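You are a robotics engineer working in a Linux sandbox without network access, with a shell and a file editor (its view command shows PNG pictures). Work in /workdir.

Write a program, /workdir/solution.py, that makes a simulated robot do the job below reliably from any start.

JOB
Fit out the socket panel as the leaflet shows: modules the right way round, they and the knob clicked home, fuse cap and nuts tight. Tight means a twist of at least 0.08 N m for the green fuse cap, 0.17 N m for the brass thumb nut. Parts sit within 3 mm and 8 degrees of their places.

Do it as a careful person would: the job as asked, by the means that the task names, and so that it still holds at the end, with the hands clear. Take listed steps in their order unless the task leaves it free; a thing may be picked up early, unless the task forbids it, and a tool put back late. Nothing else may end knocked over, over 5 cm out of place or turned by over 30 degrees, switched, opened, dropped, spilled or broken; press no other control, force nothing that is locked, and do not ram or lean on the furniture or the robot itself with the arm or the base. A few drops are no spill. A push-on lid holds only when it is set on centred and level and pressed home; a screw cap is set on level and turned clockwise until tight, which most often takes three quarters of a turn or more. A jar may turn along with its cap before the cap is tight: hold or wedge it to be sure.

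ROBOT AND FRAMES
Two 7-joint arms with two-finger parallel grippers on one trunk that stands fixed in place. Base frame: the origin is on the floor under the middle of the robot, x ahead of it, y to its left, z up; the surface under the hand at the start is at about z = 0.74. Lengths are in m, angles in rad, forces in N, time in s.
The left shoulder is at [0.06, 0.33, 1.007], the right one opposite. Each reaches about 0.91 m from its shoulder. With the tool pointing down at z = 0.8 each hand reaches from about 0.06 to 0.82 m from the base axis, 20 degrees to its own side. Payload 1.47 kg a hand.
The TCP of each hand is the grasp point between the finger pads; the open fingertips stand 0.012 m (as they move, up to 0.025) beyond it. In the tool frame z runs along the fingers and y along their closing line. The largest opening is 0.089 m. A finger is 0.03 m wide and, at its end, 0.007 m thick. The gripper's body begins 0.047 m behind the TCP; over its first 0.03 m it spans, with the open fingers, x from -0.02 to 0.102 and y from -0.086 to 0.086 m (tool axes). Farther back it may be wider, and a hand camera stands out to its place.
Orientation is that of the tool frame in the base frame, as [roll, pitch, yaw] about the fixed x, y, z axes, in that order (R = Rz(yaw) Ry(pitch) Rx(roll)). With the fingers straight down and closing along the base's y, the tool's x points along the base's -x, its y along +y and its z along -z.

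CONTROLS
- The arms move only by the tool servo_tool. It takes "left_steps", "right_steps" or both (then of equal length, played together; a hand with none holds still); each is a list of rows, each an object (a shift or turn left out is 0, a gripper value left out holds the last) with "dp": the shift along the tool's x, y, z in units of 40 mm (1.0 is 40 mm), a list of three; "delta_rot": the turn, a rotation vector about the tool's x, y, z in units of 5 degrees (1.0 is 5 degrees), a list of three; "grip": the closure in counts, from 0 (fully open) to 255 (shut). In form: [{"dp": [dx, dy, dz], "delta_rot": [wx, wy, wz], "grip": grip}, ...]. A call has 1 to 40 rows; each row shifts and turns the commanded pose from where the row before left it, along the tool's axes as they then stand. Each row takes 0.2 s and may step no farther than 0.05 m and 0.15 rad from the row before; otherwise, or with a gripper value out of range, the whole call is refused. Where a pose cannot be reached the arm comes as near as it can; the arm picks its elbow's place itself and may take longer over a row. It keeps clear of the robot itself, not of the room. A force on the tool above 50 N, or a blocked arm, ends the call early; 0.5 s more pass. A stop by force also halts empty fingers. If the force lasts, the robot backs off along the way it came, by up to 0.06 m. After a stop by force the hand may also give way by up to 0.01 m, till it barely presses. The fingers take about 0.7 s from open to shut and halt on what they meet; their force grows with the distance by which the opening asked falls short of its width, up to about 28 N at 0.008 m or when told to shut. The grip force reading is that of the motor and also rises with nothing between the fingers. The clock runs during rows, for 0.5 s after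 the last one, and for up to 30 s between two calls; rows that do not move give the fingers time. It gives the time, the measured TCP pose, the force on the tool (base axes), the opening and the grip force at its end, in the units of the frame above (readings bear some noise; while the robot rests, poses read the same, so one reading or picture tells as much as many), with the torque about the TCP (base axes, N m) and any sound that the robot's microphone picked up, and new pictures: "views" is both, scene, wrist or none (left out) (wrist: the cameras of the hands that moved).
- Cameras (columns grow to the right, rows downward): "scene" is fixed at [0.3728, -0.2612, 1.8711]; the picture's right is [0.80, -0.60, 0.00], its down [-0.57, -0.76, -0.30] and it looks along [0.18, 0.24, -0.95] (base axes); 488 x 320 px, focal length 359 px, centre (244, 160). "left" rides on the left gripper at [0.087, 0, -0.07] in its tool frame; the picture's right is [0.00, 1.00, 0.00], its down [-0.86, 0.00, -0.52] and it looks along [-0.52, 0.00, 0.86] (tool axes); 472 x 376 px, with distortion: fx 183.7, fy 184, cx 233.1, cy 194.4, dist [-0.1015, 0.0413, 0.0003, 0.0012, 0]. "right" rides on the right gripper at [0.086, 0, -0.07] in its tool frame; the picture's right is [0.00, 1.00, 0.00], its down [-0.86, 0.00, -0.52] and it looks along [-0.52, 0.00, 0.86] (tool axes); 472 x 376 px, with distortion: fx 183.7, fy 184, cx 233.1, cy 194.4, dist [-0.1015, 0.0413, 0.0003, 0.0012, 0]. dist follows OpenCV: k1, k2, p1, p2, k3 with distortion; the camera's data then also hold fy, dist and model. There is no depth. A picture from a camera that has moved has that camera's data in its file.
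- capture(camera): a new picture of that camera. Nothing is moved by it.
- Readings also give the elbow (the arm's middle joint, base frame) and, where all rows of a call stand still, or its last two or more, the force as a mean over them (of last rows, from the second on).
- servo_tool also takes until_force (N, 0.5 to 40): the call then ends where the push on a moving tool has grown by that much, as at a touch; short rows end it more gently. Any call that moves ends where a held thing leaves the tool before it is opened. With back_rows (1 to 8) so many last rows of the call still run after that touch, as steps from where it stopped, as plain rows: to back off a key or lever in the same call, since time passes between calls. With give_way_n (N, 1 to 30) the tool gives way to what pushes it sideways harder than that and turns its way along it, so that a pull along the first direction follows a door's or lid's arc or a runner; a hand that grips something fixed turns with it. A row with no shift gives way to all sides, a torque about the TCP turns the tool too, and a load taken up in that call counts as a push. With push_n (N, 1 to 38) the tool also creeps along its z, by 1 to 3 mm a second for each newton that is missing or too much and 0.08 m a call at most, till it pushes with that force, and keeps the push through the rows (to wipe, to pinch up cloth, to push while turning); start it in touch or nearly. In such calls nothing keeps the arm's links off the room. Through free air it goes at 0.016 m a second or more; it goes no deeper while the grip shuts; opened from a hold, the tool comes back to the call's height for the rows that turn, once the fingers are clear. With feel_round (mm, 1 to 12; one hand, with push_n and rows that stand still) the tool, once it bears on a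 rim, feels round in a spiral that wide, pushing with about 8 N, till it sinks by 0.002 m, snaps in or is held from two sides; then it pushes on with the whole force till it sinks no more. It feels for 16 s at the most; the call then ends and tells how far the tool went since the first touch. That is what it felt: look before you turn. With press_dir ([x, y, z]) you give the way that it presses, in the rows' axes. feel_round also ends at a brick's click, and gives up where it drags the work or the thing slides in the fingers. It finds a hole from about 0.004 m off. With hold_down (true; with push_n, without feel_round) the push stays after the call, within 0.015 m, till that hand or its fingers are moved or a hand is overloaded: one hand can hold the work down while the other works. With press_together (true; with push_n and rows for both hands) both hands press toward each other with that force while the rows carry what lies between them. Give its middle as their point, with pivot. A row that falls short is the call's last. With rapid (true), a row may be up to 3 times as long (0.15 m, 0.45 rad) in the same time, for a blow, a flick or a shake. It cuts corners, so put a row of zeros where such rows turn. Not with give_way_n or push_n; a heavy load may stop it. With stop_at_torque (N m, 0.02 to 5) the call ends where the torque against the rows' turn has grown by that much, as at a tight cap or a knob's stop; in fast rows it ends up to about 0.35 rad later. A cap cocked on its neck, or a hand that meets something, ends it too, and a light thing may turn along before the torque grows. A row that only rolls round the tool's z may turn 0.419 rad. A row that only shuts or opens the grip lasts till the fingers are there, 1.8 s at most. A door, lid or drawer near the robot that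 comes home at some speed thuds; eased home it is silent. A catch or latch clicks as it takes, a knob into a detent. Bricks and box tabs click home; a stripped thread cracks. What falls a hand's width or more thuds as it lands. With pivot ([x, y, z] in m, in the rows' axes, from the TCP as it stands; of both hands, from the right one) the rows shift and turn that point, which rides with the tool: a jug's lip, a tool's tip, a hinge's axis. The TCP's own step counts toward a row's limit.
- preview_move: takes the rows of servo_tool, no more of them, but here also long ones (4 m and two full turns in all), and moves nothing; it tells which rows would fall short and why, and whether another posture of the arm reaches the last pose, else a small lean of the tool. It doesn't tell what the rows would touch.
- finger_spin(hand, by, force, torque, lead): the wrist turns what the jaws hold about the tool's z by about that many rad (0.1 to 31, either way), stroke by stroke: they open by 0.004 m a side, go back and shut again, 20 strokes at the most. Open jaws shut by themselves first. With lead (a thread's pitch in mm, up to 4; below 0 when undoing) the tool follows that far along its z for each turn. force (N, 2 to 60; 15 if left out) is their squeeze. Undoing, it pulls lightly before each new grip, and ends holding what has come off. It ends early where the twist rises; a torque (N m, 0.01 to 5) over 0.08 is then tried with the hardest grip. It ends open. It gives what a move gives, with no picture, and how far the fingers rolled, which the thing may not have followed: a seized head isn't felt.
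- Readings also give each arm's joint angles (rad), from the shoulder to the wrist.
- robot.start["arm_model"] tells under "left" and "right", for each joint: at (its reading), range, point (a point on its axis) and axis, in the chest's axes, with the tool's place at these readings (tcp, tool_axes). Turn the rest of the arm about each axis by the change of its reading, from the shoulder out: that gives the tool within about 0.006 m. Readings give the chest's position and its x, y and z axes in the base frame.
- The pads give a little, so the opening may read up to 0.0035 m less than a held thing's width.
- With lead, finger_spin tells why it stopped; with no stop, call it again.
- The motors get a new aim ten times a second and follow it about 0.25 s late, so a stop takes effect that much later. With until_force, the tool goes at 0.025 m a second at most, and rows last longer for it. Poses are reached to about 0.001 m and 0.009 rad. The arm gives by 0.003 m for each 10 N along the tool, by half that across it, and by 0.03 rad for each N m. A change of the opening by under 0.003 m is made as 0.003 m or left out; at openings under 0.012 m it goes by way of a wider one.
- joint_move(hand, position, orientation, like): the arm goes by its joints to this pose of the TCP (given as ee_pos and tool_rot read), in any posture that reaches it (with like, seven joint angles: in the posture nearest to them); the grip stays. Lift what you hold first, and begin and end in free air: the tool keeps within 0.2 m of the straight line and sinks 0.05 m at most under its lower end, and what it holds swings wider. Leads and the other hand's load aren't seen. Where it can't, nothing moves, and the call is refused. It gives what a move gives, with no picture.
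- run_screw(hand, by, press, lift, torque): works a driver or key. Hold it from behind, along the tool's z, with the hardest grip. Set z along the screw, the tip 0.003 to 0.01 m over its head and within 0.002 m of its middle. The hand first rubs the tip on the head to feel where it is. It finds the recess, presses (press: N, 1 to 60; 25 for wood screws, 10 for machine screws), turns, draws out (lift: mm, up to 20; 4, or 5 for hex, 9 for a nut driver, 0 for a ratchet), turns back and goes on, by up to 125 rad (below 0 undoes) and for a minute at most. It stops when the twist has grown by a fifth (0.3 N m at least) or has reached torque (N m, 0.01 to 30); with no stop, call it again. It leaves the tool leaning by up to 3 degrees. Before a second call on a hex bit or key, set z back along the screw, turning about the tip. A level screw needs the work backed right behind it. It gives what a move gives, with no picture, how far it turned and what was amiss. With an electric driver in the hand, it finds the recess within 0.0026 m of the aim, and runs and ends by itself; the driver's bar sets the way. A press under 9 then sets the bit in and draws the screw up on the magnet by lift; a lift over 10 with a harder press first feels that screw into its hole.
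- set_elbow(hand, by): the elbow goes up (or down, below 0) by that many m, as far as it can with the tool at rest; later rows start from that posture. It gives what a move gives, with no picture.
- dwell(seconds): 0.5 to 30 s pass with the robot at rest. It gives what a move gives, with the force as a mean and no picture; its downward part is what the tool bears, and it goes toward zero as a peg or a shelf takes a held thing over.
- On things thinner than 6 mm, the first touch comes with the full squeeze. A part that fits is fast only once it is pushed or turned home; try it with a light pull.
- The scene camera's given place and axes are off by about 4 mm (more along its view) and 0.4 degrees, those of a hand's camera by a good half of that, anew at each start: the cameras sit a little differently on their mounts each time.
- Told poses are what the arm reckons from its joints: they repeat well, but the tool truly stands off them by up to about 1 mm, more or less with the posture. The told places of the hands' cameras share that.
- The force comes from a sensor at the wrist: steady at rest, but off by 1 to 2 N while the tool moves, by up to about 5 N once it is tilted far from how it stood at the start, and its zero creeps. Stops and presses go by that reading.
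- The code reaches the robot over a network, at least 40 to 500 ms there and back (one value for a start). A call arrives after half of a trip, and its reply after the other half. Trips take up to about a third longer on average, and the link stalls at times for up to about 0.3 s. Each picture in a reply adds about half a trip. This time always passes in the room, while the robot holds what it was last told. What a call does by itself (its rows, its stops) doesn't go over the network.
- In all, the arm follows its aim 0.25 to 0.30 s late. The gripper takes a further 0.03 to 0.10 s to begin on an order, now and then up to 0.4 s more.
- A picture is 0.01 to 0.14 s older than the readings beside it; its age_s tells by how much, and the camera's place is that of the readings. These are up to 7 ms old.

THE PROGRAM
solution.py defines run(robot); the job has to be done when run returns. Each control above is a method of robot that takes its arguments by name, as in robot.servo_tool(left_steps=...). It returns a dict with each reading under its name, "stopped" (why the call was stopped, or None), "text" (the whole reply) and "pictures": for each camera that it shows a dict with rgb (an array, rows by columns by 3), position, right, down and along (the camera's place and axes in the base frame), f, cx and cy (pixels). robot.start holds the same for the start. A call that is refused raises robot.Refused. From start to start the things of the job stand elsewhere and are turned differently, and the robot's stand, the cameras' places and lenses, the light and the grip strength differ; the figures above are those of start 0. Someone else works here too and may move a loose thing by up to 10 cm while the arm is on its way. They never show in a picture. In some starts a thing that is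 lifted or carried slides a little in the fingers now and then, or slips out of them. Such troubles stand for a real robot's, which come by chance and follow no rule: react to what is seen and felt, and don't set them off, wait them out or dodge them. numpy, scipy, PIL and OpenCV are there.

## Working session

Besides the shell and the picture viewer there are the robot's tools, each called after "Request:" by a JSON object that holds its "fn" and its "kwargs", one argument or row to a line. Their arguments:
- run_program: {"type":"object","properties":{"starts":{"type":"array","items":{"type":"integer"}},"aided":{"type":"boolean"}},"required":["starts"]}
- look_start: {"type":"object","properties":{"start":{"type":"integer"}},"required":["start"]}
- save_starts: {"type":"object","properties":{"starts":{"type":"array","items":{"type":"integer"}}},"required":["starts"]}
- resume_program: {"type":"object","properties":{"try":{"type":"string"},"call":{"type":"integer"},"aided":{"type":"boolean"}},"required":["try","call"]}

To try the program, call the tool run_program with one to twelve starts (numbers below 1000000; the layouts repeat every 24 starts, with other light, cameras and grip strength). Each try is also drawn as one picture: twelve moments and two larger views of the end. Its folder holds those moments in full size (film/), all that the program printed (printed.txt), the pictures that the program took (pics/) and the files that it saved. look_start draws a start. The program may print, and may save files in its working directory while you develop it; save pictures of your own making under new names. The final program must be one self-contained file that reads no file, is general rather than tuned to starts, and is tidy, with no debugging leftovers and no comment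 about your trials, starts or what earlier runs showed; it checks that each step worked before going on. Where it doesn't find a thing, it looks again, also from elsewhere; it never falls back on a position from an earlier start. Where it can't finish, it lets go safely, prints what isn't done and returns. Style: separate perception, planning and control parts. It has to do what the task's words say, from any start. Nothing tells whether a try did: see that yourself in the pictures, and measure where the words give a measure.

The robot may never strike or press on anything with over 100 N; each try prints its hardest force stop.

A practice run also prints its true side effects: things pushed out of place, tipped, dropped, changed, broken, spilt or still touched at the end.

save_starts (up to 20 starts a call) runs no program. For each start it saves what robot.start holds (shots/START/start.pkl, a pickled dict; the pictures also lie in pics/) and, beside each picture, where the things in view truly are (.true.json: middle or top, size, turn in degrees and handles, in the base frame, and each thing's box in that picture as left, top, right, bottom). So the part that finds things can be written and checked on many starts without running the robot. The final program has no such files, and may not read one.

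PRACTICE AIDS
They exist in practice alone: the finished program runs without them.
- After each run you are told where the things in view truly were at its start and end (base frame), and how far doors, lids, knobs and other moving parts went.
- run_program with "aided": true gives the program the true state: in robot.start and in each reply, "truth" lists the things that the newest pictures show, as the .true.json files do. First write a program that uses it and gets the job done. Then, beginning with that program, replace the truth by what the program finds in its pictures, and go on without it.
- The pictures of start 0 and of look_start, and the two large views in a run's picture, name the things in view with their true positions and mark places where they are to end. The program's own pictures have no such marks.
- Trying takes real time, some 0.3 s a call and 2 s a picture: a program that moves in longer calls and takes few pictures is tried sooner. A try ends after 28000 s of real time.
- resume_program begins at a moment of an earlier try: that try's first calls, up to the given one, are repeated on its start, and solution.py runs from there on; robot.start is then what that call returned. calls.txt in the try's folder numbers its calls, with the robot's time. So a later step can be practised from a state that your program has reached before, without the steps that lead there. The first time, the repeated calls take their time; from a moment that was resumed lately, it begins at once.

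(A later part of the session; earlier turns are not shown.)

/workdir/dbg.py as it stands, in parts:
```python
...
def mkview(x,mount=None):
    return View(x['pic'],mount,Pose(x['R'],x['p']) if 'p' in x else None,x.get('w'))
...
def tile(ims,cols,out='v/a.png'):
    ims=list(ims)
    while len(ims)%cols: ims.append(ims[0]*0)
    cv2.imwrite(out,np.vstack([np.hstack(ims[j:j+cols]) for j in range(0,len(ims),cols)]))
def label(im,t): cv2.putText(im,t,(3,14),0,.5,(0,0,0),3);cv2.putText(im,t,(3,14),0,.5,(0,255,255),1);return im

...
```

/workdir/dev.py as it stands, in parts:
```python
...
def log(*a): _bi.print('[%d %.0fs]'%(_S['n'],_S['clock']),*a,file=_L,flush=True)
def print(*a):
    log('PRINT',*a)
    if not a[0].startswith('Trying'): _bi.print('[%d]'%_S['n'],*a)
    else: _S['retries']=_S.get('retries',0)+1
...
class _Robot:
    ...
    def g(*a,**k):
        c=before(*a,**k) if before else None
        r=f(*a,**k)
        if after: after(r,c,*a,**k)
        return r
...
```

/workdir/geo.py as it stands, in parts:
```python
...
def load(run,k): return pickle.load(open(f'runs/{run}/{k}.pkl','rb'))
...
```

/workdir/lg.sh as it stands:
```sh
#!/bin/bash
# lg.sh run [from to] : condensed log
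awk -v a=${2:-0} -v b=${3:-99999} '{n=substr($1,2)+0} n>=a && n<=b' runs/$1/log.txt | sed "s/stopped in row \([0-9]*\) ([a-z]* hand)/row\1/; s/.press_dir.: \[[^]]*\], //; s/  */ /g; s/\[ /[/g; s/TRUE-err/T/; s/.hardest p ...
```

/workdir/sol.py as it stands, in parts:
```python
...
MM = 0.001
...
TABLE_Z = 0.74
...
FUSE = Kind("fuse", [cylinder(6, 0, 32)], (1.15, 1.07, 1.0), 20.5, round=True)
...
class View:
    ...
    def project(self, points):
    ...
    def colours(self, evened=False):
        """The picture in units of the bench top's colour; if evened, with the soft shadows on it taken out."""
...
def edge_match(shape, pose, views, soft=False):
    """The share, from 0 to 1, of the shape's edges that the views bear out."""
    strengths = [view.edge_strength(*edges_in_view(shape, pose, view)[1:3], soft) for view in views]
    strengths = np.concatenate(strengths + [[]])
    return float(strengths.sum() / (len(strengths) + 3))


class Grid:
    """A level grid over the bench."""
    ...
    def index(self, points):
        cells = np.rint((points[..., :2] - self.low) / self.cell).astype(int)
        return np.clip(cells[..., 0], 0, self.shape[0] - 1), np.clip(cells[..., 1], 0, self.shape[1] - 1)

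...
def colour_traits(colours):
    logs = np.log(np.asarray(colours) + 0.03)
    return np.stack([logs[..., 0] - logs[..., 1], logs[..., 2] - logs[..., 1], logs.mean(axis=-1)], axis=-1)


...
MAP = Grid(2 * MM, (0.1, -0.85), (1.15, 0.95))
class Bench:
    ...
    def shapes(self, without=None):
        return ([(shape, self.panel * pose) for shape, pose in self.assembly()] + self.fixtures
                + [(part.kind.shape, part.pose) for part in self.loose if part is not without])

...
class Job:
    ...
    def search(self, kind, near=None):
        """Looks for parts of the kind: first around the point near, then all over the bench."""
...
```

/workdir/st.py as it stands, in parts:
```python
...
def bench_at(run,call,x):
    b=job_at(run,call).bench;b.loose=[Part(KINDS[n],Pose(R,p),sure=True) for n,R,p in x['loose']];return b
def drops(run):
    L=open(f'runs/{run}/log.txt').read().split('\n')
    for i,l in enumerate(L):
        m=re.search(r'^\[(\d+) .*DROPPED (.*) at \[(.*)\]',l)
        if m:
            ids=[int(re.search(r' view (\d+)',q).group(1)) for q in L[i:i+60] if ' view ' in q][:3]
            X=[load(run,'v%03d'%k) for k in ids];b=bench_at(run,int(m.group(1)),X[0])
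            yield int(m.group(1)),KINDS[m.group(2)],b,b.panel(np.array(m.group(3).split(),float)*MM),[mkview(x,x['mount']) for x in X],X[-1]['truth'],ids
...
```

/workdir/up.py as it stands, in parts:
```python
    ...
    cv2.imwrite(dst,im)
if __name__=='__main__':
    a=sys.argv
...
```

Request:
{"fn": "run_program", "kwargs": {
  "starts": [4,5,6,7],
  "aided": true
}}

```text
start 4: the program ran to its end; ended at 256 s after 130 calls; force stops 0; side effects: none; picture: runs/026_start4/film.png
truly, at the start (base frame, m): narrow cover plate middle [0.684, -0.076, 0.756], turned -89.0 degrees; wide cover plate middle [0.764, -0.075, 0.756], turned -89.0 degrees; white socket module middle [0.521, -0.377, 0.756], turned -112.0 degrees; white socket module middle [0.434, -0.34, 0.756], turned -4.0 degrees; white socket module middle [0.588, -0.384, 0.756], turned -90.0 degrees; grey charger module middle [0.568, -0.537, 0.756], turned -9.0 degrees; blue timer module middle [0.67, -0.389, 0.761], turned -89.0 degrees; white switch module middle [0.401, 0.067, 0.757], turned -113.0 degrees; white switch module middle [0.428, 0.125, 0.757], turned -55.0 degrees; white switch module middle [0.499, 0.224, 0.751], turned -134.0 degrees; white switch module middle [0.518, 0.284, 0.757], turned -91.0 degrees; red switch module middle [0.643, 0.182, 0.751], turned -29.0 degrees; amber pilot light middle [0.782, 0.2, 0.749], turned -2.0 degrees; black timer knob middle [0.66, -0.48, 0.748], turned -65.0 degrees; green fuse cap middle [0.765, 0.272, 0.754], turned -169.0 degrees; brass thumb nut middle [0.78, -0.335, 0.746], turned 33.0 degrees
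truly, at the end (base frame, m): white cartridge fuse middle [0.596, 0.063, 0.786], turned 18.0 degrees; narrow cover plate middle [0.684, -0.076, 0.756], turned -89.0 degrees; wide cover plate middle [0.764, -0.075, 0.756], turned -89.0 degrees; white socket module middle [0.521, -0.377, 0.756], turned -112.0 degrees; white socket module middle [0.434, -0.34, 0.756], turned -4.0 degrees; white socket module middle [0.588, -0.384, 0.756], turned -90.0 degrees; grey charger module middle [0.568, -0.537, 0.756], turned -9.0 degrees; blue timer module middle [0.67, -0.389, 0.761], turned -89.0 degrees; white switch module middle [0.401, 0.067, 0.757], turned -113.0 degrees; white switch module middle [0.428, 0.125, 0.757], turned -55.0 degrees; white switch module middle [0.499, 0.224, 0.751], turned -134.0 degrees; white switch module middle [0.518, 0.284, 0.757], turned -91.0 degrees; red switch module middle [0.643, 0.182, 0.751], turned -29.0 degrees; amber pilot light middle [0.782, 0.2, 0.749], turned -2.0 degrees; black timer knob middle [0.66, -0.48, 0.748], turned -65.0 degrees; green fuse cap middle [0.765, 0.272, 0.754], turned -169.0 degrees
[130] Not fitted: socket, socket, socket, charger, timer, white switch, white switch, white switch, white switch, pilot light, red switch, timer knob, fuse cap, narrow plate, wide plate, thumb nut, thumb nut, thumb nut, thumb nut.
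done 1 calls 130 views 28 clock 255.7 real 228 elbow y -0.3767 retries 3

start 5: the program ran to its end; ended at 196 s after 108 calls; force stops 0; side effects: none; picture: runs/026_start5/film.png
truly, at the start (base frame, m): narrow cover plate middle [0.707, 0.022, 0.756], turned -87.0 degrees; wide cover plate middle [0.787, 0.026, 0.756], turned -87.0 degrees; white socket module middle [0.549, -0.291, 0.756], turned -103.0 degrees; white socket module middle [0.437, -0.413, 0.756], turned -31.0 degrees; white socket module middle [0.621, -0.252, 0.756], turned -180.0 degrees; grey charger module middle [0.694, -0.441, 0.756], turned 176.0 degrees; blue timer module middle [0.688, -0.239, 0.761], turned -147.0 degrees; white switch module middle [0.425, 0.228, 0.757], turned -88.0 degrees; white switch module middle [0.518, 0.4, 0.751], turned -109.0 degrees; white switch module middle [0.575, 0.298, 0.757], turned -65.0 degrees; white switch module middle [0.491, 0.284, 0.751], turned -102.0 degrees; red switch module middle [0.696, 0.323, 0.757], turned -110.0 degrees; amber pilot light middle [0.878, 0.324, 0.749], turned -122.0 degrees; black timer knob middle [0.559, -0.376, 0.748], turned 83.0 degrees; green fuse cap middle [0.918, 0.372, 0.754], turned 175.0 degrees; brass thumb nut middle [0.675, -0.299, 0.746], turned 83.0 degrees
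truly, at the end (base frame, m): white cartridge fuse middle [0.596, 0.163, 0.786], turned 141.0 degrees; narrow cover plate middle [0.707, 0.022, 0.756], turned -87.0 degrees; wide cover plate middle [0.787, 0.026, 0.756], turned -87.0 degrees; white socket module middle [0.549, -0.291, 0.756], turned -103.0 degrees; white socket module middle [0.437, -0.413, 0.756], turned -31.0 degrees; white socket module middle [0.621, -0.252, 0.756], turned -180.0 degrees; grey charger module middle [0.694, -0.441, 0.756], turned 176.0 degrees; blue timer module middle [0.688, -0.239, 0.761], turned -147.0 degrees; white switch module middle [0.425, 0.228, 0.757], turned -88.0 degrees; white switch module middle [0.518, 0.4, 0.751], turned -109.0 degrees; white switch module middle [0.575, 0.298, 0.757], turned -65.0 degrees; white switch module middle [0.491, 0.284, 0.751], turned -102.0 degrees; red switch module middle [0.696, 0.323, 0.757], turned -110.0 degrees; amber pilot light middle [0.878, 0.324, 0.749], turned -122.0 degrees; black timer knob middle [0.559, -0.376, 0.748], turned 83.0 degrees; green fuse cap middle [0.918, 0.372, 0.754], turned 175.0 degrees
[108] Not fitted: socket, socket, socket, charger, timer, white switch, white switch, white switch, white switch, pilot light, red switch, timer knob, fuse cap, narrow plate, wide plate, thumb nut, thumb nut, thumb nut, thumb nut.
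done 1 calls 108 views 23 clock 195.7 real 182 elbow y -0.342 retries 1

start 6: the program ran to its end; ended at 261 s after 127 calls; force stops 0; side effects: none; picture: runs/026_start6/film.png
truly, at the start (base frame, m): white cartridge fuse middle [0.793, 0.298, 0.76], turned 80.0 degrees; narrow cover plate middle [0.707, 0.024, 0.756], turned -95.0 degrees; wide cover plate middle [0.787, 0.017, 0.756], turned -95.0 degrees; white socket module middle [0.509, -0.241, 0.756], turned -102.0 degrees; white socket module middle [0.397, -0.272, 0.756], turned -92.0 degrees; white socket module middle [0.581, -0.298, 0.756], turned -114.0 degrees; grey charger module middle [0.59, -0.406, 0.756], turned 95.0 degrees; blue timer module middle [0.669, -0.226, 0.761], turned -76.0 degrees; white switch module middle [0.406, 0.242, 0.757], turned -68.0 degrees; white switch module middle [0.418, 0.443, 0.751], turned -102.0 degrees; white switch module middle [0.52, 0.323, 0.757], turned -86.0 degrees; white switch module middle [0.622, 0.389, 0.757], turned -101.0 degrees; red switch module middle [0.729, 0.298, 0.751], turned 133.0 degrees; amber pilot light middle [0.466, 0.184, 0.749], turned -100.0 degrees; black timer knob middle [0.781, -0.34, 0.748], turned 118.0 degrees; green fuse cap middle [0.72, 0.415, 0.754], turned 67.0 degrees
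truly, at the end (base frame, m): white cartridge fuse middle [0.405, -0.031, 0.756], turned -42.0 degrees; narrow cover plate middle [0.707, 0.024, 0.756], turned -95.0 degrees; wide cover plate middle [0.787, 0.017, 0.756], turned -95.0 degrees; white socket module middle [0.509, -0.241, 0.756], turned -102.0 degrees; white socket module middle [0.397, -0.272, 0.756], turned -92.0 degrees; white socket module middle [0.581, -0.298, 0.756], turned -114.0 degrees; grey charger module middle [0.59, -0.406, 0.756], turned 95.0 degrees; blue timer module middle [0.669, -0.226, 0.761], turned -76.0 degrees; white switch module middle [0.406, 0.242, 0.757], turned -68.0 degrees; white switch module middle [0.52, 0.323, 0.757], turned -86.0 degrees; white switch module middle [0.622, 0.389, 0.757], turned -101.0 degrees; red switch module middle [0.729, 0.298, 0.751], turned 133.0 degrees; amber pilot light middle [0.466, 0.184, 0.749], turned -100.0 degrees; black timer knob middle [0.781, -0.34, 0.748], turned 118.0 degrees; green fuse cap middle [0.72, 0.415, 0.754], turned 67.0 degrees; brass thumb nut middle [0.681, -0.294, 0.746], turned 123.0 degrees
[125] SKIP too long
[127] Not fitted: socket, socket, socket, charger, timer, white switch, white switch, white switch, white switch, pilot light, red switch, timer knob, fuse, fuse cap, narrow plate, wide plate, thumb nut, thumb nut, thumb nut, thumb nut.
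done 0 calls 127 views 30 clock 260.7 real 221 elbow y -0.3409 retries 10

start 7: the program ran to its end; ended at 216 s after 115 calls; force stops 0; side effects: none; picture: runs/026_start7/film.png
truly, at the start (base frame, m): white cartridge fuse middle [0.685, 0.338, 0.76], turned 119.0 degrees; narrow cover plate middle [0.687, 0.012, 0.756], turned -88.0 degrees; wide cover plate middle [0.767, 0.015, 0.756], turned -88.0 degrees; white socket module middle [0.448, -0.202, 0.756], turned -114.0 degrees; white socket module middle [0.498, -0.376, 0.756], turned -92.0 degrees; white socket module middle [0.609, -0.268, 0.756], turned -119.0 degrees; grey charger module middle [0.644, -0.425, 0.756], turned -51.0 degrees; blue timer module middle [0.692, -0.257, 0.761], turned -95.0 degrees; white switch module middle [0.48, 0.267, 0.757], turned -85.0 degrees; white switch module middle [0.428, 0.382, 0.751], turned -64.0 degrees; white switch module middle [0.541, 0.291, 0.751], turned 60.0 degrees; white switch module middle [0.536, 0.365, 0.757], turned -125.0 degrees; red switch module middle [0.711, 0.268, 0.751], turned -31.0 degrees; amber pilot light middle [0.446, 0.187, 0.749], turned 150.0 degrees; black timer knob middle [0.759, -0.357, 0.748], turned 139.0 degrees; green fuse cap middle [0.703, 0.399, 0.754], turned 104.0 degrees
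truly, at the end (base frame, m): white cartridge fuse middle [0.596, 0.163, 0.786], turned 44.0 degrees; narrow cover plate middle [0.687, 0.012, 0.756], turned -88.0 degrees; wide cover plate middle [0.767, 0.015, 0.756], turned -88.0 degrees; white socket module middle [0.448, -0.202, 0.756], turned -114.0 degrees; white socket module middle [0.498, -0.376, 0.756], turned -92.0 degrees; white socket module middle [0.609, -0.268, 0.756], turned -119.0 degrees; grey charger module middle [0.644, -0.425, 0.756], turned -51.0 degrees; blue timer module middle [0.692, -0.257, 0.761], turned -95.0 degrees; white switch module middle [0.48, 0.267, 0.757], turned -85.0 degrees; white switch module middle [0.428, 0.382, 0.751], turned -64.0 degrees; white switch module middle [0.541, 0.291, 0.751], turned 60.0 degrees; white switch module middle [0.536, 0.365, 0.757], turned -125.0 degrees; red switch module middle [0.711, 0.268, 0.751], turned -31.0 degrees; amber pilot light middle [0.446, 0.187, 0.749], turned 150.0 degrees; black timer knob middle [0.759, -0.357, 0.748], turned 139.0 degrees; green fuse cap middle [0.703, 0.399, 0.754], turned 104.0 degrees
[115] Not fitted: socket, socket, socket, charger, timer, white switch, white switch, white switch, white switch, pilot light, red switch, timer knob, fuse cap, narrow plate, wide plate, thumb nut, thumb nut, thumb nut, thumb nut.
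done 1 calls 115 views 24 clock 215.5 real 188 elbow y -0.341 retries 2
```

```bash
cd /workdir && for s in 4 5 6 7; do echo "--- $s"; ./lg.sh 026_start$s 42 125 | grep -v " view \|TRUTH\|PANEL\|on purpose\|Not fitted" | cut -c1-170 | head -32; done
```

```text
--- 4
43 DROPPED fuse at [141.2 240. 49.9]
52 SEARCHED fuse False [(0.58, , array([674.5, 164. , 743. ]), T [-0.5 -1. 0. ] yaw -30.0 tilt 90 foot 0.739)]
52 PLAN left (671.7 158.5 769.3 tw63 ln30) w6/11 -> (372.5 -33.8 769.3 tw-90 ln30) relay 5.72
57 AGAIN False 0.40/0.32 d[0. 0. 0.] r[0.0, 0.0, 0.0] T [-0.5 -1. 0. ] yaw -30.0 tilt 90 foot 0.739
66 SEARCHED fuse False [(0.59, , array([674.5, 165.5, 743. ]), T [-0.5 0.5 0. ] yaw -30.0 tilt 90 foot 0.739)]
66 PRINT Trying again: the fuse is not where it was.
67 PLAN left (679.6 174.2 768.9 tw240 ln40) w6/11 -> (405.1 -70.2 768.9 tw255 ln40) relay 10.28
71 AGAIN False 0.33/0.27 d[0. 0. 0.] r[0.0, 0.0, 0.0] T [-0.5 0.5 0. ] yaw -30.0 tilt 90 foot 0.739
80 SEARCHED fuse False [(0.49, , array([674.5, 165.5, 743. ]), T [-0.5 0.5 0. ] yaw -30.0 tilt 90 foot 0.739)]
80 PRINT Trying again: the fuse is not where it was.
81 PLAN left (671.7 160.0 769.3 tw63 ln30) w6/11 -> (372.5 -33.8 769.3 tw-90 ln30) relay 6.32
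86 AGAIN True 0.44/0.34 d[0. -0.7 0. ] r[0.0, 0.0, 0.0] T [-0.5 -0.2 0. ] yaw -30.0 tilt 90 foot 0.739
88 l 8 {uf: 5} p [671.9 158.9 769.3] F [-0.5 0.4 3.6] w11.2 
98 POSTURE-DIFF [45. 6. 1. 139. 59. 24. -97.]
101 HELD 0.38 tool d [0. 0. 0.] r [0. 0. 0.] T [0.5 0.3 0. ] yaw 178.0 tilt 90 foot 0.769
102 l 6 {uf: 5} p [372.4 -33.4 777. ] F [-1. -0.5 1. ] w6.0 
103 l 8 {uf: 3} p [372.7 -33.5 769.2] F [-1.1 -0.3 0.7] w6.0 [row6: TOUCH]
105 PLAN right (372.7 -63.5 765.6 tw90 ln60) w6/20 -> (595.8 40.4 809.5 tw-90 ln-30) SEATS 1.50
109 AGAIN True 0.46/0.49 d[-0.7 -0.7 0. ] r[-0.0, -0.0, -0.11] T [-0. 0.3 0. ] yaw 178.0 tilt 90 foot 0.739
111 r 8 {uf: 5} p [372.1 -64.4 765.4] F [-1.6 -0.5 4.8] w19.9 
120 HELD 0.32 tool d [0. 0. 0.] r [0. 0. 0.] T [0. 0.5 0.1] yaw 18.0 tilt 178 foot 0.803
122 r 14 {uf: 4} p [596.6 39.8 809.5] F [0. -0.1 1.1] w6.5 [row14: TOUCH]
122 OFFERED d[0.6 -0.2 0.6] r[0.08, -0.08, -0.02]
--- 5
43 DROPPED fuse at [192.5 250. 52.1]
52 SEARCHED fuse False [(0.61, , array([742.1, 245.1, 743. ]), T [1.1 -1.9 0. ] yaw -12.0 tilt 90 foot 0.74)]
52 PLAN left (742.1 250.1 765.5 tw270 ln0) w14/28 askew -> (372.6 5.0 765.5 tw270 ln0) relay 3.81
56 AGAIN True 0.28/0.49 d[-0.6 1.2 0. ] r[-0.0, 0.0, 3.0] T [-0.3 -0.5 0. ] yaw -12.0 tilt 90 foot 0.74
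58 l 7 {uf: 5} p [741. 251.6 766.8] F [-0.8 0.1 1.4] w28.4 [row7: TOUCH]
71 HELD 0.20 tool d [0. 0. 0.] r [0. 0. 0.] T [-0. -0.4 -0.9] yaw 0.0 tilt 90 foot 0.77
72 l 6 {uf: 5} p [372.8 4.8 774.8] F [-0.4 0. 0.3] w6.4 
73 l 14 {uf: 3} p [373. 4.8 766.1] F [-0.5 -0.1 0.6] w6.4 [row7: TOUCH]
84 SEARCHED fuse False [(0.56, , array([373.1, -2.4, 743. ]), T [0.1 -2.4 0. ] yaw 0.0 tilt 90 foot 0.74)]
84 PLAN left (373.1 21.1 765.6 tw270 ln60) w6/20 -> (612.3 178.1 809.5 tw45 ln-30) SEATS 1.49
87 AGAIN True 0.36/0.61 d[0.7 -0.7 0. ] r[0.0, 0.0, 0.0] T [0.8 -3.1 0. ] yaw 0.0 tilt 90 foot 0.74
89 l 8 {uf: 5} p [374.2 20.1 766.2] F [-0.1 0. 0.1] w20.4 [row8: TOUCH]
99 HELD 0.40 tool d [0. 0. 0.] r [0. 0. 0.] T [0. -1.6 -0.3] yaw 142.0 tilt 1 foot 0.804
101 l 14 {uf: 4} p [612.8 177.9 808.9] F [-0.7 0. 0.4] w6.4 [row14: TOUCH]
101 OFFERED d[0.7 -0. -0.2] r[0.08, 0.03, -0.1]
106 l 13 {uf: 3} p [596. 161.5 827.6] F [-0.1 0. 0.9] w0.0 [row13: TOUCH]
--- 6
43 DROPPED fuse at [201.6 239.1 59.4]
51 SEARCHED fuse False [(0.39, , array([770.8, 260.5, 743. ]), T [6.8 1.5 -13. ] yaw 71.0 tilt 0 foot 0.74)]
51 PLAN left (760.7 260.5 768.9 tw0 ln40) w6/20 -> (405.5 -30.2 768.9 tw255 ln40) relay 6.90
56 AGAIN True 0.36/0.17 d[2.3 -1.8 0. ] r[-0.0, 0.0, 9.0] T [8.9 2.2 -13. ] yaw 71.0 tilt 0 foot 0.74
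58 l 8 {uf: 5} p [763.8 259.3 768.4] F [0.1 0.3 2.1] w19.6 
73 HELD 0.47 tool d [0. 0. 0.] r [0. 0. 0.] T [-2.5 -8.4 -13.7] yaw -42.0 tilt 0 foot 0.771
74 l 6 {uf: 5} p [405.6 -30.7 776. ] F [-0.5 -0.5 0. ] w6.3 
75 l 7 {uf: 3} p [405. -30.7 767.7] F [-0.5 -0.1 0.5] w6.3 [row6: TOUCH]
77 PLAN right (402.8 -39.3 765.2 tw-15 ln-0) w32/46 -> (372.8 0.0 765.2 tw15 ln-0) relay 2.85
82 AGAIN True 0.37/0.12 d[-22.9 1.5 0. ] r[-0.0, -0.0, 80.92] T [-6.4 2.2 -13. ] yaw -42.0 tilt 0 foot 0.74
82 PRINT Trying again: the fuse has been moved.
83 PLAN left (398.6 -28.8 765.2 tw246 ln-0) w32/46 -> (372.8 -0.0 765.2 tw-15 ln-0) relay 2.76
87 AGAIN True 0.41/0.30 d[17.9 -15.2 0. ] r[0.0, -0.0, 87.0] T [4.1 7.8 -13. ] yaw -42.0 tilt 0 foot 0.74
87 PRINT Trying again: the fuse has been moved.
88 PLAN right (409.1 -23.2 765.2 tw153 ln0) w32/46 -> (372.8 0.0 765.2 tw15 ln0) relay 2.88
91 AGAIN True 0.26/0.54 d[22.3 -6.3 0. ] r[-0.0, -0.0, 81.0] T [6.2 -3.4 -13. ] yaw -42.0 tilt 0 foot 0.74
91 PRINT Trying again: the fuse has been moved.
92 PLAN left (411.2 -34.4 765.2 tw54 ln-0) w32/46 -> (372.8 -0.0 765.2 tw-15 ln-0) relay 2.78
95 AGAIN True 0.28/0.50 d[-13.4 21.1 0. ] r[0.0, 0.0, 87.0] T [-4.3 -4.1 -13. ] yaw -42.0 tilt 0 foot 0.74
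95 PRINT Trying again: the fuse has been moved.
96 PLAN right (400.7 -35.1 765.2 tw-39 ln-0) w32/46 -> (372.8 0.0 765.2 tw15 ln-0) relay 2.86
99 AGAIN True 0.41/0.15 d[-21.5 7.9 0. ] r[0.0, 0.0, 81.0] T [-5. 4.3 -13. ] yaw -42.0 tilt 0 foot 0.74
99 PRINT Trying again: the fuse has been moved.
100 PLAN left (400.0 -26.7 765.2 tw222 ln0) w32/46 -> (372.8 -0.0 765.2 tw-15 ln0) relay 2.78
103 AGAIN True 0.39/0.29 d[9.5 -20.6 0. ] r[-0.0, 0.0, 87.0] T [6.2 5.7 -13. ] yaw -42.0 tilt 0 foot 0.74
103 PRINT Trying again: the fuse has been moved.
104 PLAN right (411.2 -25.3 765.2 tw129 ln-0) w32/46 -> (372.8 0.0 765.2 tw15 ln-0) relay 2.86
107 AGAIN True 0.32/0.55 d[19. -15.7 0. ] r[-0.0, 0.0, 81.0] T [4.8 -6.2 -13. ] yaw -42.0 tilt 0 foot 0.74
107 PRINT Trying again: the fuse has been moved.
108 PLAN left (409.8 -37.2 765.2 tw30 ln-0) w32/46 -> (372.8 -0.0 765.2 tw-15 ln-0) relay 2.77
111 AGAIN True 0.26/0.45 d[-31.9 10.7 0. ] r[0.0, -0.0, -87.0] T [-5.7 -0.6 -13. ] yaw -42.0 tilt 0 foot 0.74
111 PRINT Trying again: the fuse has been moved.
--- 7
43 DROPPED fuse at [117.8 304.5 48.6]
52 SEARCHED fuse False [(0.54, , array([647.5, 325.3, 743. ]), T [-0.5 0.3 0. ] yaw -174.0 tilt 90 foot 0.739)]
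52 PLAN left (637.4 324.2 769.0 tw6 ln40) w32/46 -> (381.2 5.1 769.0 tw210 ln40) relay 4.01
56 AGAIN True 0.38/0.40 d[0. -0. 0.] r[0.0, 0.0, 0.0] T [-0.5 0.3 0. ] yaw -174.0 tilt 90 foot 0.739
58 l 7 {uf: 5} p [637.1 324.1 767.7] F [0. 0. 0.6] w45.8 [row7: TOUCH]
59 l 1 p [636.6 325.4 768.2] F [0.4 0.6 1.1] w0.0 [row1: the held thing left the tool]
68 SEARCHED fuse False [(0.49, , array([655. , 311.8, 743. ]), T [-0. -0.2 0. ] yaw -159.0 tilt 90 foot 0.739)]
68 PRINT Trying again: the fingers did not close on the fuse as planned.
69 PLAN left (650.3 310.0 765.2 tw21 ln-0) w32/46 -> (367.6 1.3 765.2 tw-15 ln-0) relay 3.11
72 AGAIN True 0.24/0.37 d[0.8 2.1 0. ] r[0.0, 0.0, 6.0] T [-0.7 1.2 0. ] yaw -159.0 tilt 90 foot 0.739
74 l 7 {uf: 5} p [649.6 310.9 763.6] F [0.3 -0.1 0.3] w45.8 [row7: TOUCH]
86 HELD 0.36 tool d [0. 0. 0.] r [0. 0. 0.] T [0. -0.3 0.3] yaw 160.0 tilt 90 foot 0.769
87 l 6 {uf: 5} p [369.1 1.6 772.9] F [0.5 -0.4 -0.3] w32.5 
88 l 8 {uf: 3} p [369. 1.2 764.7] F [0.2 0.1 0.4] w32.5 [row7: TOUCH]
90 PLAN left (379.2 22.8 765.6 tw255 ln60) w6/20 -> (595.7 185.4 809.5 tw90 ln-30) SEATS 1.41
95 AGAIN True 0.43/0.42 d[-1.6 0.5 0. ] r[0.0, 0.0, -6.07] T [-0.9 0.1 0. ] yaw 160.0 tilt 90 foot 0.739
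97 l 8 {uf: 5} p [382.1 21.5 765.4] F [1.1 0.5 -0.6] w19.9 [row8: TOUCH]
106 HELD 0.37 tool d [0. 0. 0.] r [0. 0. 0.] T [-0.1 0.2 -0.2] yaw 43.0 tilt 178 foot 0.804
108 l 14 {uf: 4} p [596.2 184.9 809.2] F [0.3 0.5 0.1] w5.9 [row14: TOUCH]
108 OFFERED d[0.5 -0.1 -0.6] r[0.09, -0.08, 0.04]
113 l 13 {uf: 3} p [596.1 162.4 826.3] F [0.2 0.1 0.6] w0.0 [row13: TOUCH]
```

```bash
cd /workdir && cat > tfuse3.py <<'E'
from st import *
import sys
def sets(run):
    L=open(f'runs/{run}/log.txt').read().split('\n');out=[]
    for i,l in enumerate(L):
        if 'SEARCHED fuse False' in l:
            j=max(k for k in range(i) if 'AGAIN' in L[k] or 'PRINT' in L[k] or 'HELD' in L[k] or 'PLAN' in L[k])
            ids=[int(re.search(r' view (\d+)',q).group(1)) for q in L[j:i] if ' view ' in q][:3]
            if len(ids)==3: out.append((int(l[1:].split()[0]),ids))
    return out
def cases(runs,most=4):
  for run in runs:
    for call,ids in sets(run)[:most]:
        X=[load(run,'v%03d'%k) for k in ids];V=[mkview(x,x['mount']) for x in X];b=bench_at(run,call,X[0]);b.loose=[q for q in b.loose if q.kind is not FUSE]
        T=[t for x in X for t in x['truth'] if 'cartridge' in t['name']]
        if T and T[0]['centre'][2]<.758: yield run,ids,V,b,T[0]
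if __name__=='__main__':
  ims=[]
  for run,ids,V,b,t in cases(sys.argv[1:]):
    P=np.array(t['centre']);g=Grid(1.5*MM,P[:2]-.06,P[:2]+.06);bare=(b.clutter[MAP.index(g.xy)]<TABLE_Z+MM)&(np.linalg.norm(g.xy-P[:2],axis=2)<.03);kn=b.shapes()
    print(run,ids,'tilt',t['tilt'],[(f.__name__[5:8],'%.2f'%q.match,'e%.2f'%edge_match(FUSE.body,q.pose,V,True),((q.centre-P)[:2]*1000).round().tolist()) for f in (find_standing_fuse,find_lying_fuse) for q in [f(V,g,kn,bare)]])
    for v in V:
        u,w=np.round(v.project(P)).astype(int).clip(0,(470,370));r=22
        tr=colour_traits(cv2.GaussianBlur(v.colours(),(0,0),.8))
        pad=lambda a:np.pad(a,[(60,60),(60,60)]+[(0,0)]*(a.ndim-2))[w+60-r:w+60+r,u+60-r:u+60+r]
        c=pad(v.colours())[...,::-1]*170;wa=pad(tr[...,0]-tr[...,1])
        gg=lambda a,s:np.repeat((128+(a)*s)[...,None],3,2)
        ims.append(label(np.vstack([cv2.resize(np.clip(a,0,255).astype(np.uint8),(100,100),interpolation=cv2.INTER_CUBIC) for a in (c,gg(wa,600))]),run[1:3]+run[9:]+' %d'%ids[0]))
  tile(ims,12)
E
python tfuse3.py 025_start{0,1,2,3} 026_start{4,5,6,7}
```

```text
025_start0 [13, 14, 15] tilt 0 [('sta', '0.49', 'e0.25', [1.0, 0.0]), ('lyi', '0.19', 'e0.17', [9.0, -6.0])]
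025_start1 [13, 14, 15] tilt 0 [('sta', '0.48', 'e0.22', [-2.0, -1.0]), ('lyi', '0.27', 'e0.22', [-21.0, -1.0])]
025_start2 [13, 14, 15] tilt 90 [('sta', '0.28', 'e0.27', [-9.0, 0.0]), ('lyi', '0.46', 'e0.30', [1.0, -1.0])]
025_start2 [23, 24, 25] tilt 90 [('sta', '0.32', 'e0.19', [-5.0, 15.0]), ('lyi', '0.52', 'e0.28', [1.0, -1.0])]
025_start2 [28, 29, 30] tilt 90 [('sta', '0.28', 'e0.20', [1.0, -13.0]), ('lyi', '0.47', 'e0.30', [1.0, -1.0])]
025_start2 [35, 36, 37] tilt 90 [('sta', '0.45', 'e0.21', [-11.0, 5.0]), ('lyi', '0.54', 'e0.30', [1.0, -1.0])]
025_start3 [13, 14, 15] tilt 90 [('sta', '0.08', 'e0.22', [-5.0, 9.0]), ('lyi', '0.58', 'e0.27', [-0.0, 2.0])]
025_start3 [18, 19, 20] tilt 90 [('sta', '0.10', 'e0.25', [-9.0, -4.0]), ('lyi', '0.27', 'e0.25', [-5.0, -1.0])]
025_start3 [22, 23, 24] tilt 90 [('sta', '0.08', 'e0.18', [-8.0, -13.0]), ('lyi', '-0.01', 'e0.16', [-14.0, -9.0])]
025_start3 [26, 27, 28] tilt 90 [('sta', '0.04', 'e0.21', [-11.0, -21.0]), ('lyi', '0.07', 'e0.14', [-11.0, -24.0])]
026_start4 [13, 14, 15] tilt 90 [('sta', '0.29', 'e0.24', [4.0, 0.0]), ('lyi', '0.61', 'e0.33', [-0.0, 0.0])]
026_start4 [17, 18, 19] tilt 90 [('sta', '0.27', 'e0.22', [4.0, 17.0]), ('lyi', '0.58', 'e0.29', [-0.0, 0.0])]
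026_start4 [21, 22, 23] tilt 90 [('sta', '0.25', 'e0.20', [-9.0, -4.0]), ('lyi', '0.49', 'e0.29', [-0.0, 0.0])]
026_start5 [13, 14, 15] tilt 90 [('sta', '0.14', 'e0.21', [-6.0, -21.0]), ('lyi', '0.61', 'e0.25', [1.0, -1.0])]
026_start5 [18, 19, 20] tilt 90 [('sta', '0.29', 'e0.19', [-1.0, -19.0]), ('lyi', '0.58', 'e0.30', [0.0, -1.0])]
026_start6 [13, 14, 15] tilt 0 [('sta', '0.04', 'e0.18', [-11.0, 14.0]), ('lyi', '0.40', 'e0.30', [7.0, 2.0])]
026_start6 [27, 28, 29] tilt 0 [('sta', '0.60', 'e0.31', [0.0, 0.0]), ('lyi', '0.14', 'e0.18', [-1.0, -3.0])]
026_start7 [13, 14, 15] tilt 90 [('sta', '0.14', 'e0.26', [-3.0, -18.0]), ('lyi', '0.54', 'e0.33', [-0.0, 2.0])]
026_start7 [17, 18, 19] tilt 90 [('sta', '0.26', 'e0.19', [-6.0, 18.0]), ('lyi', '0.50', 'e0.34', [-0.0, 0.0])]
```

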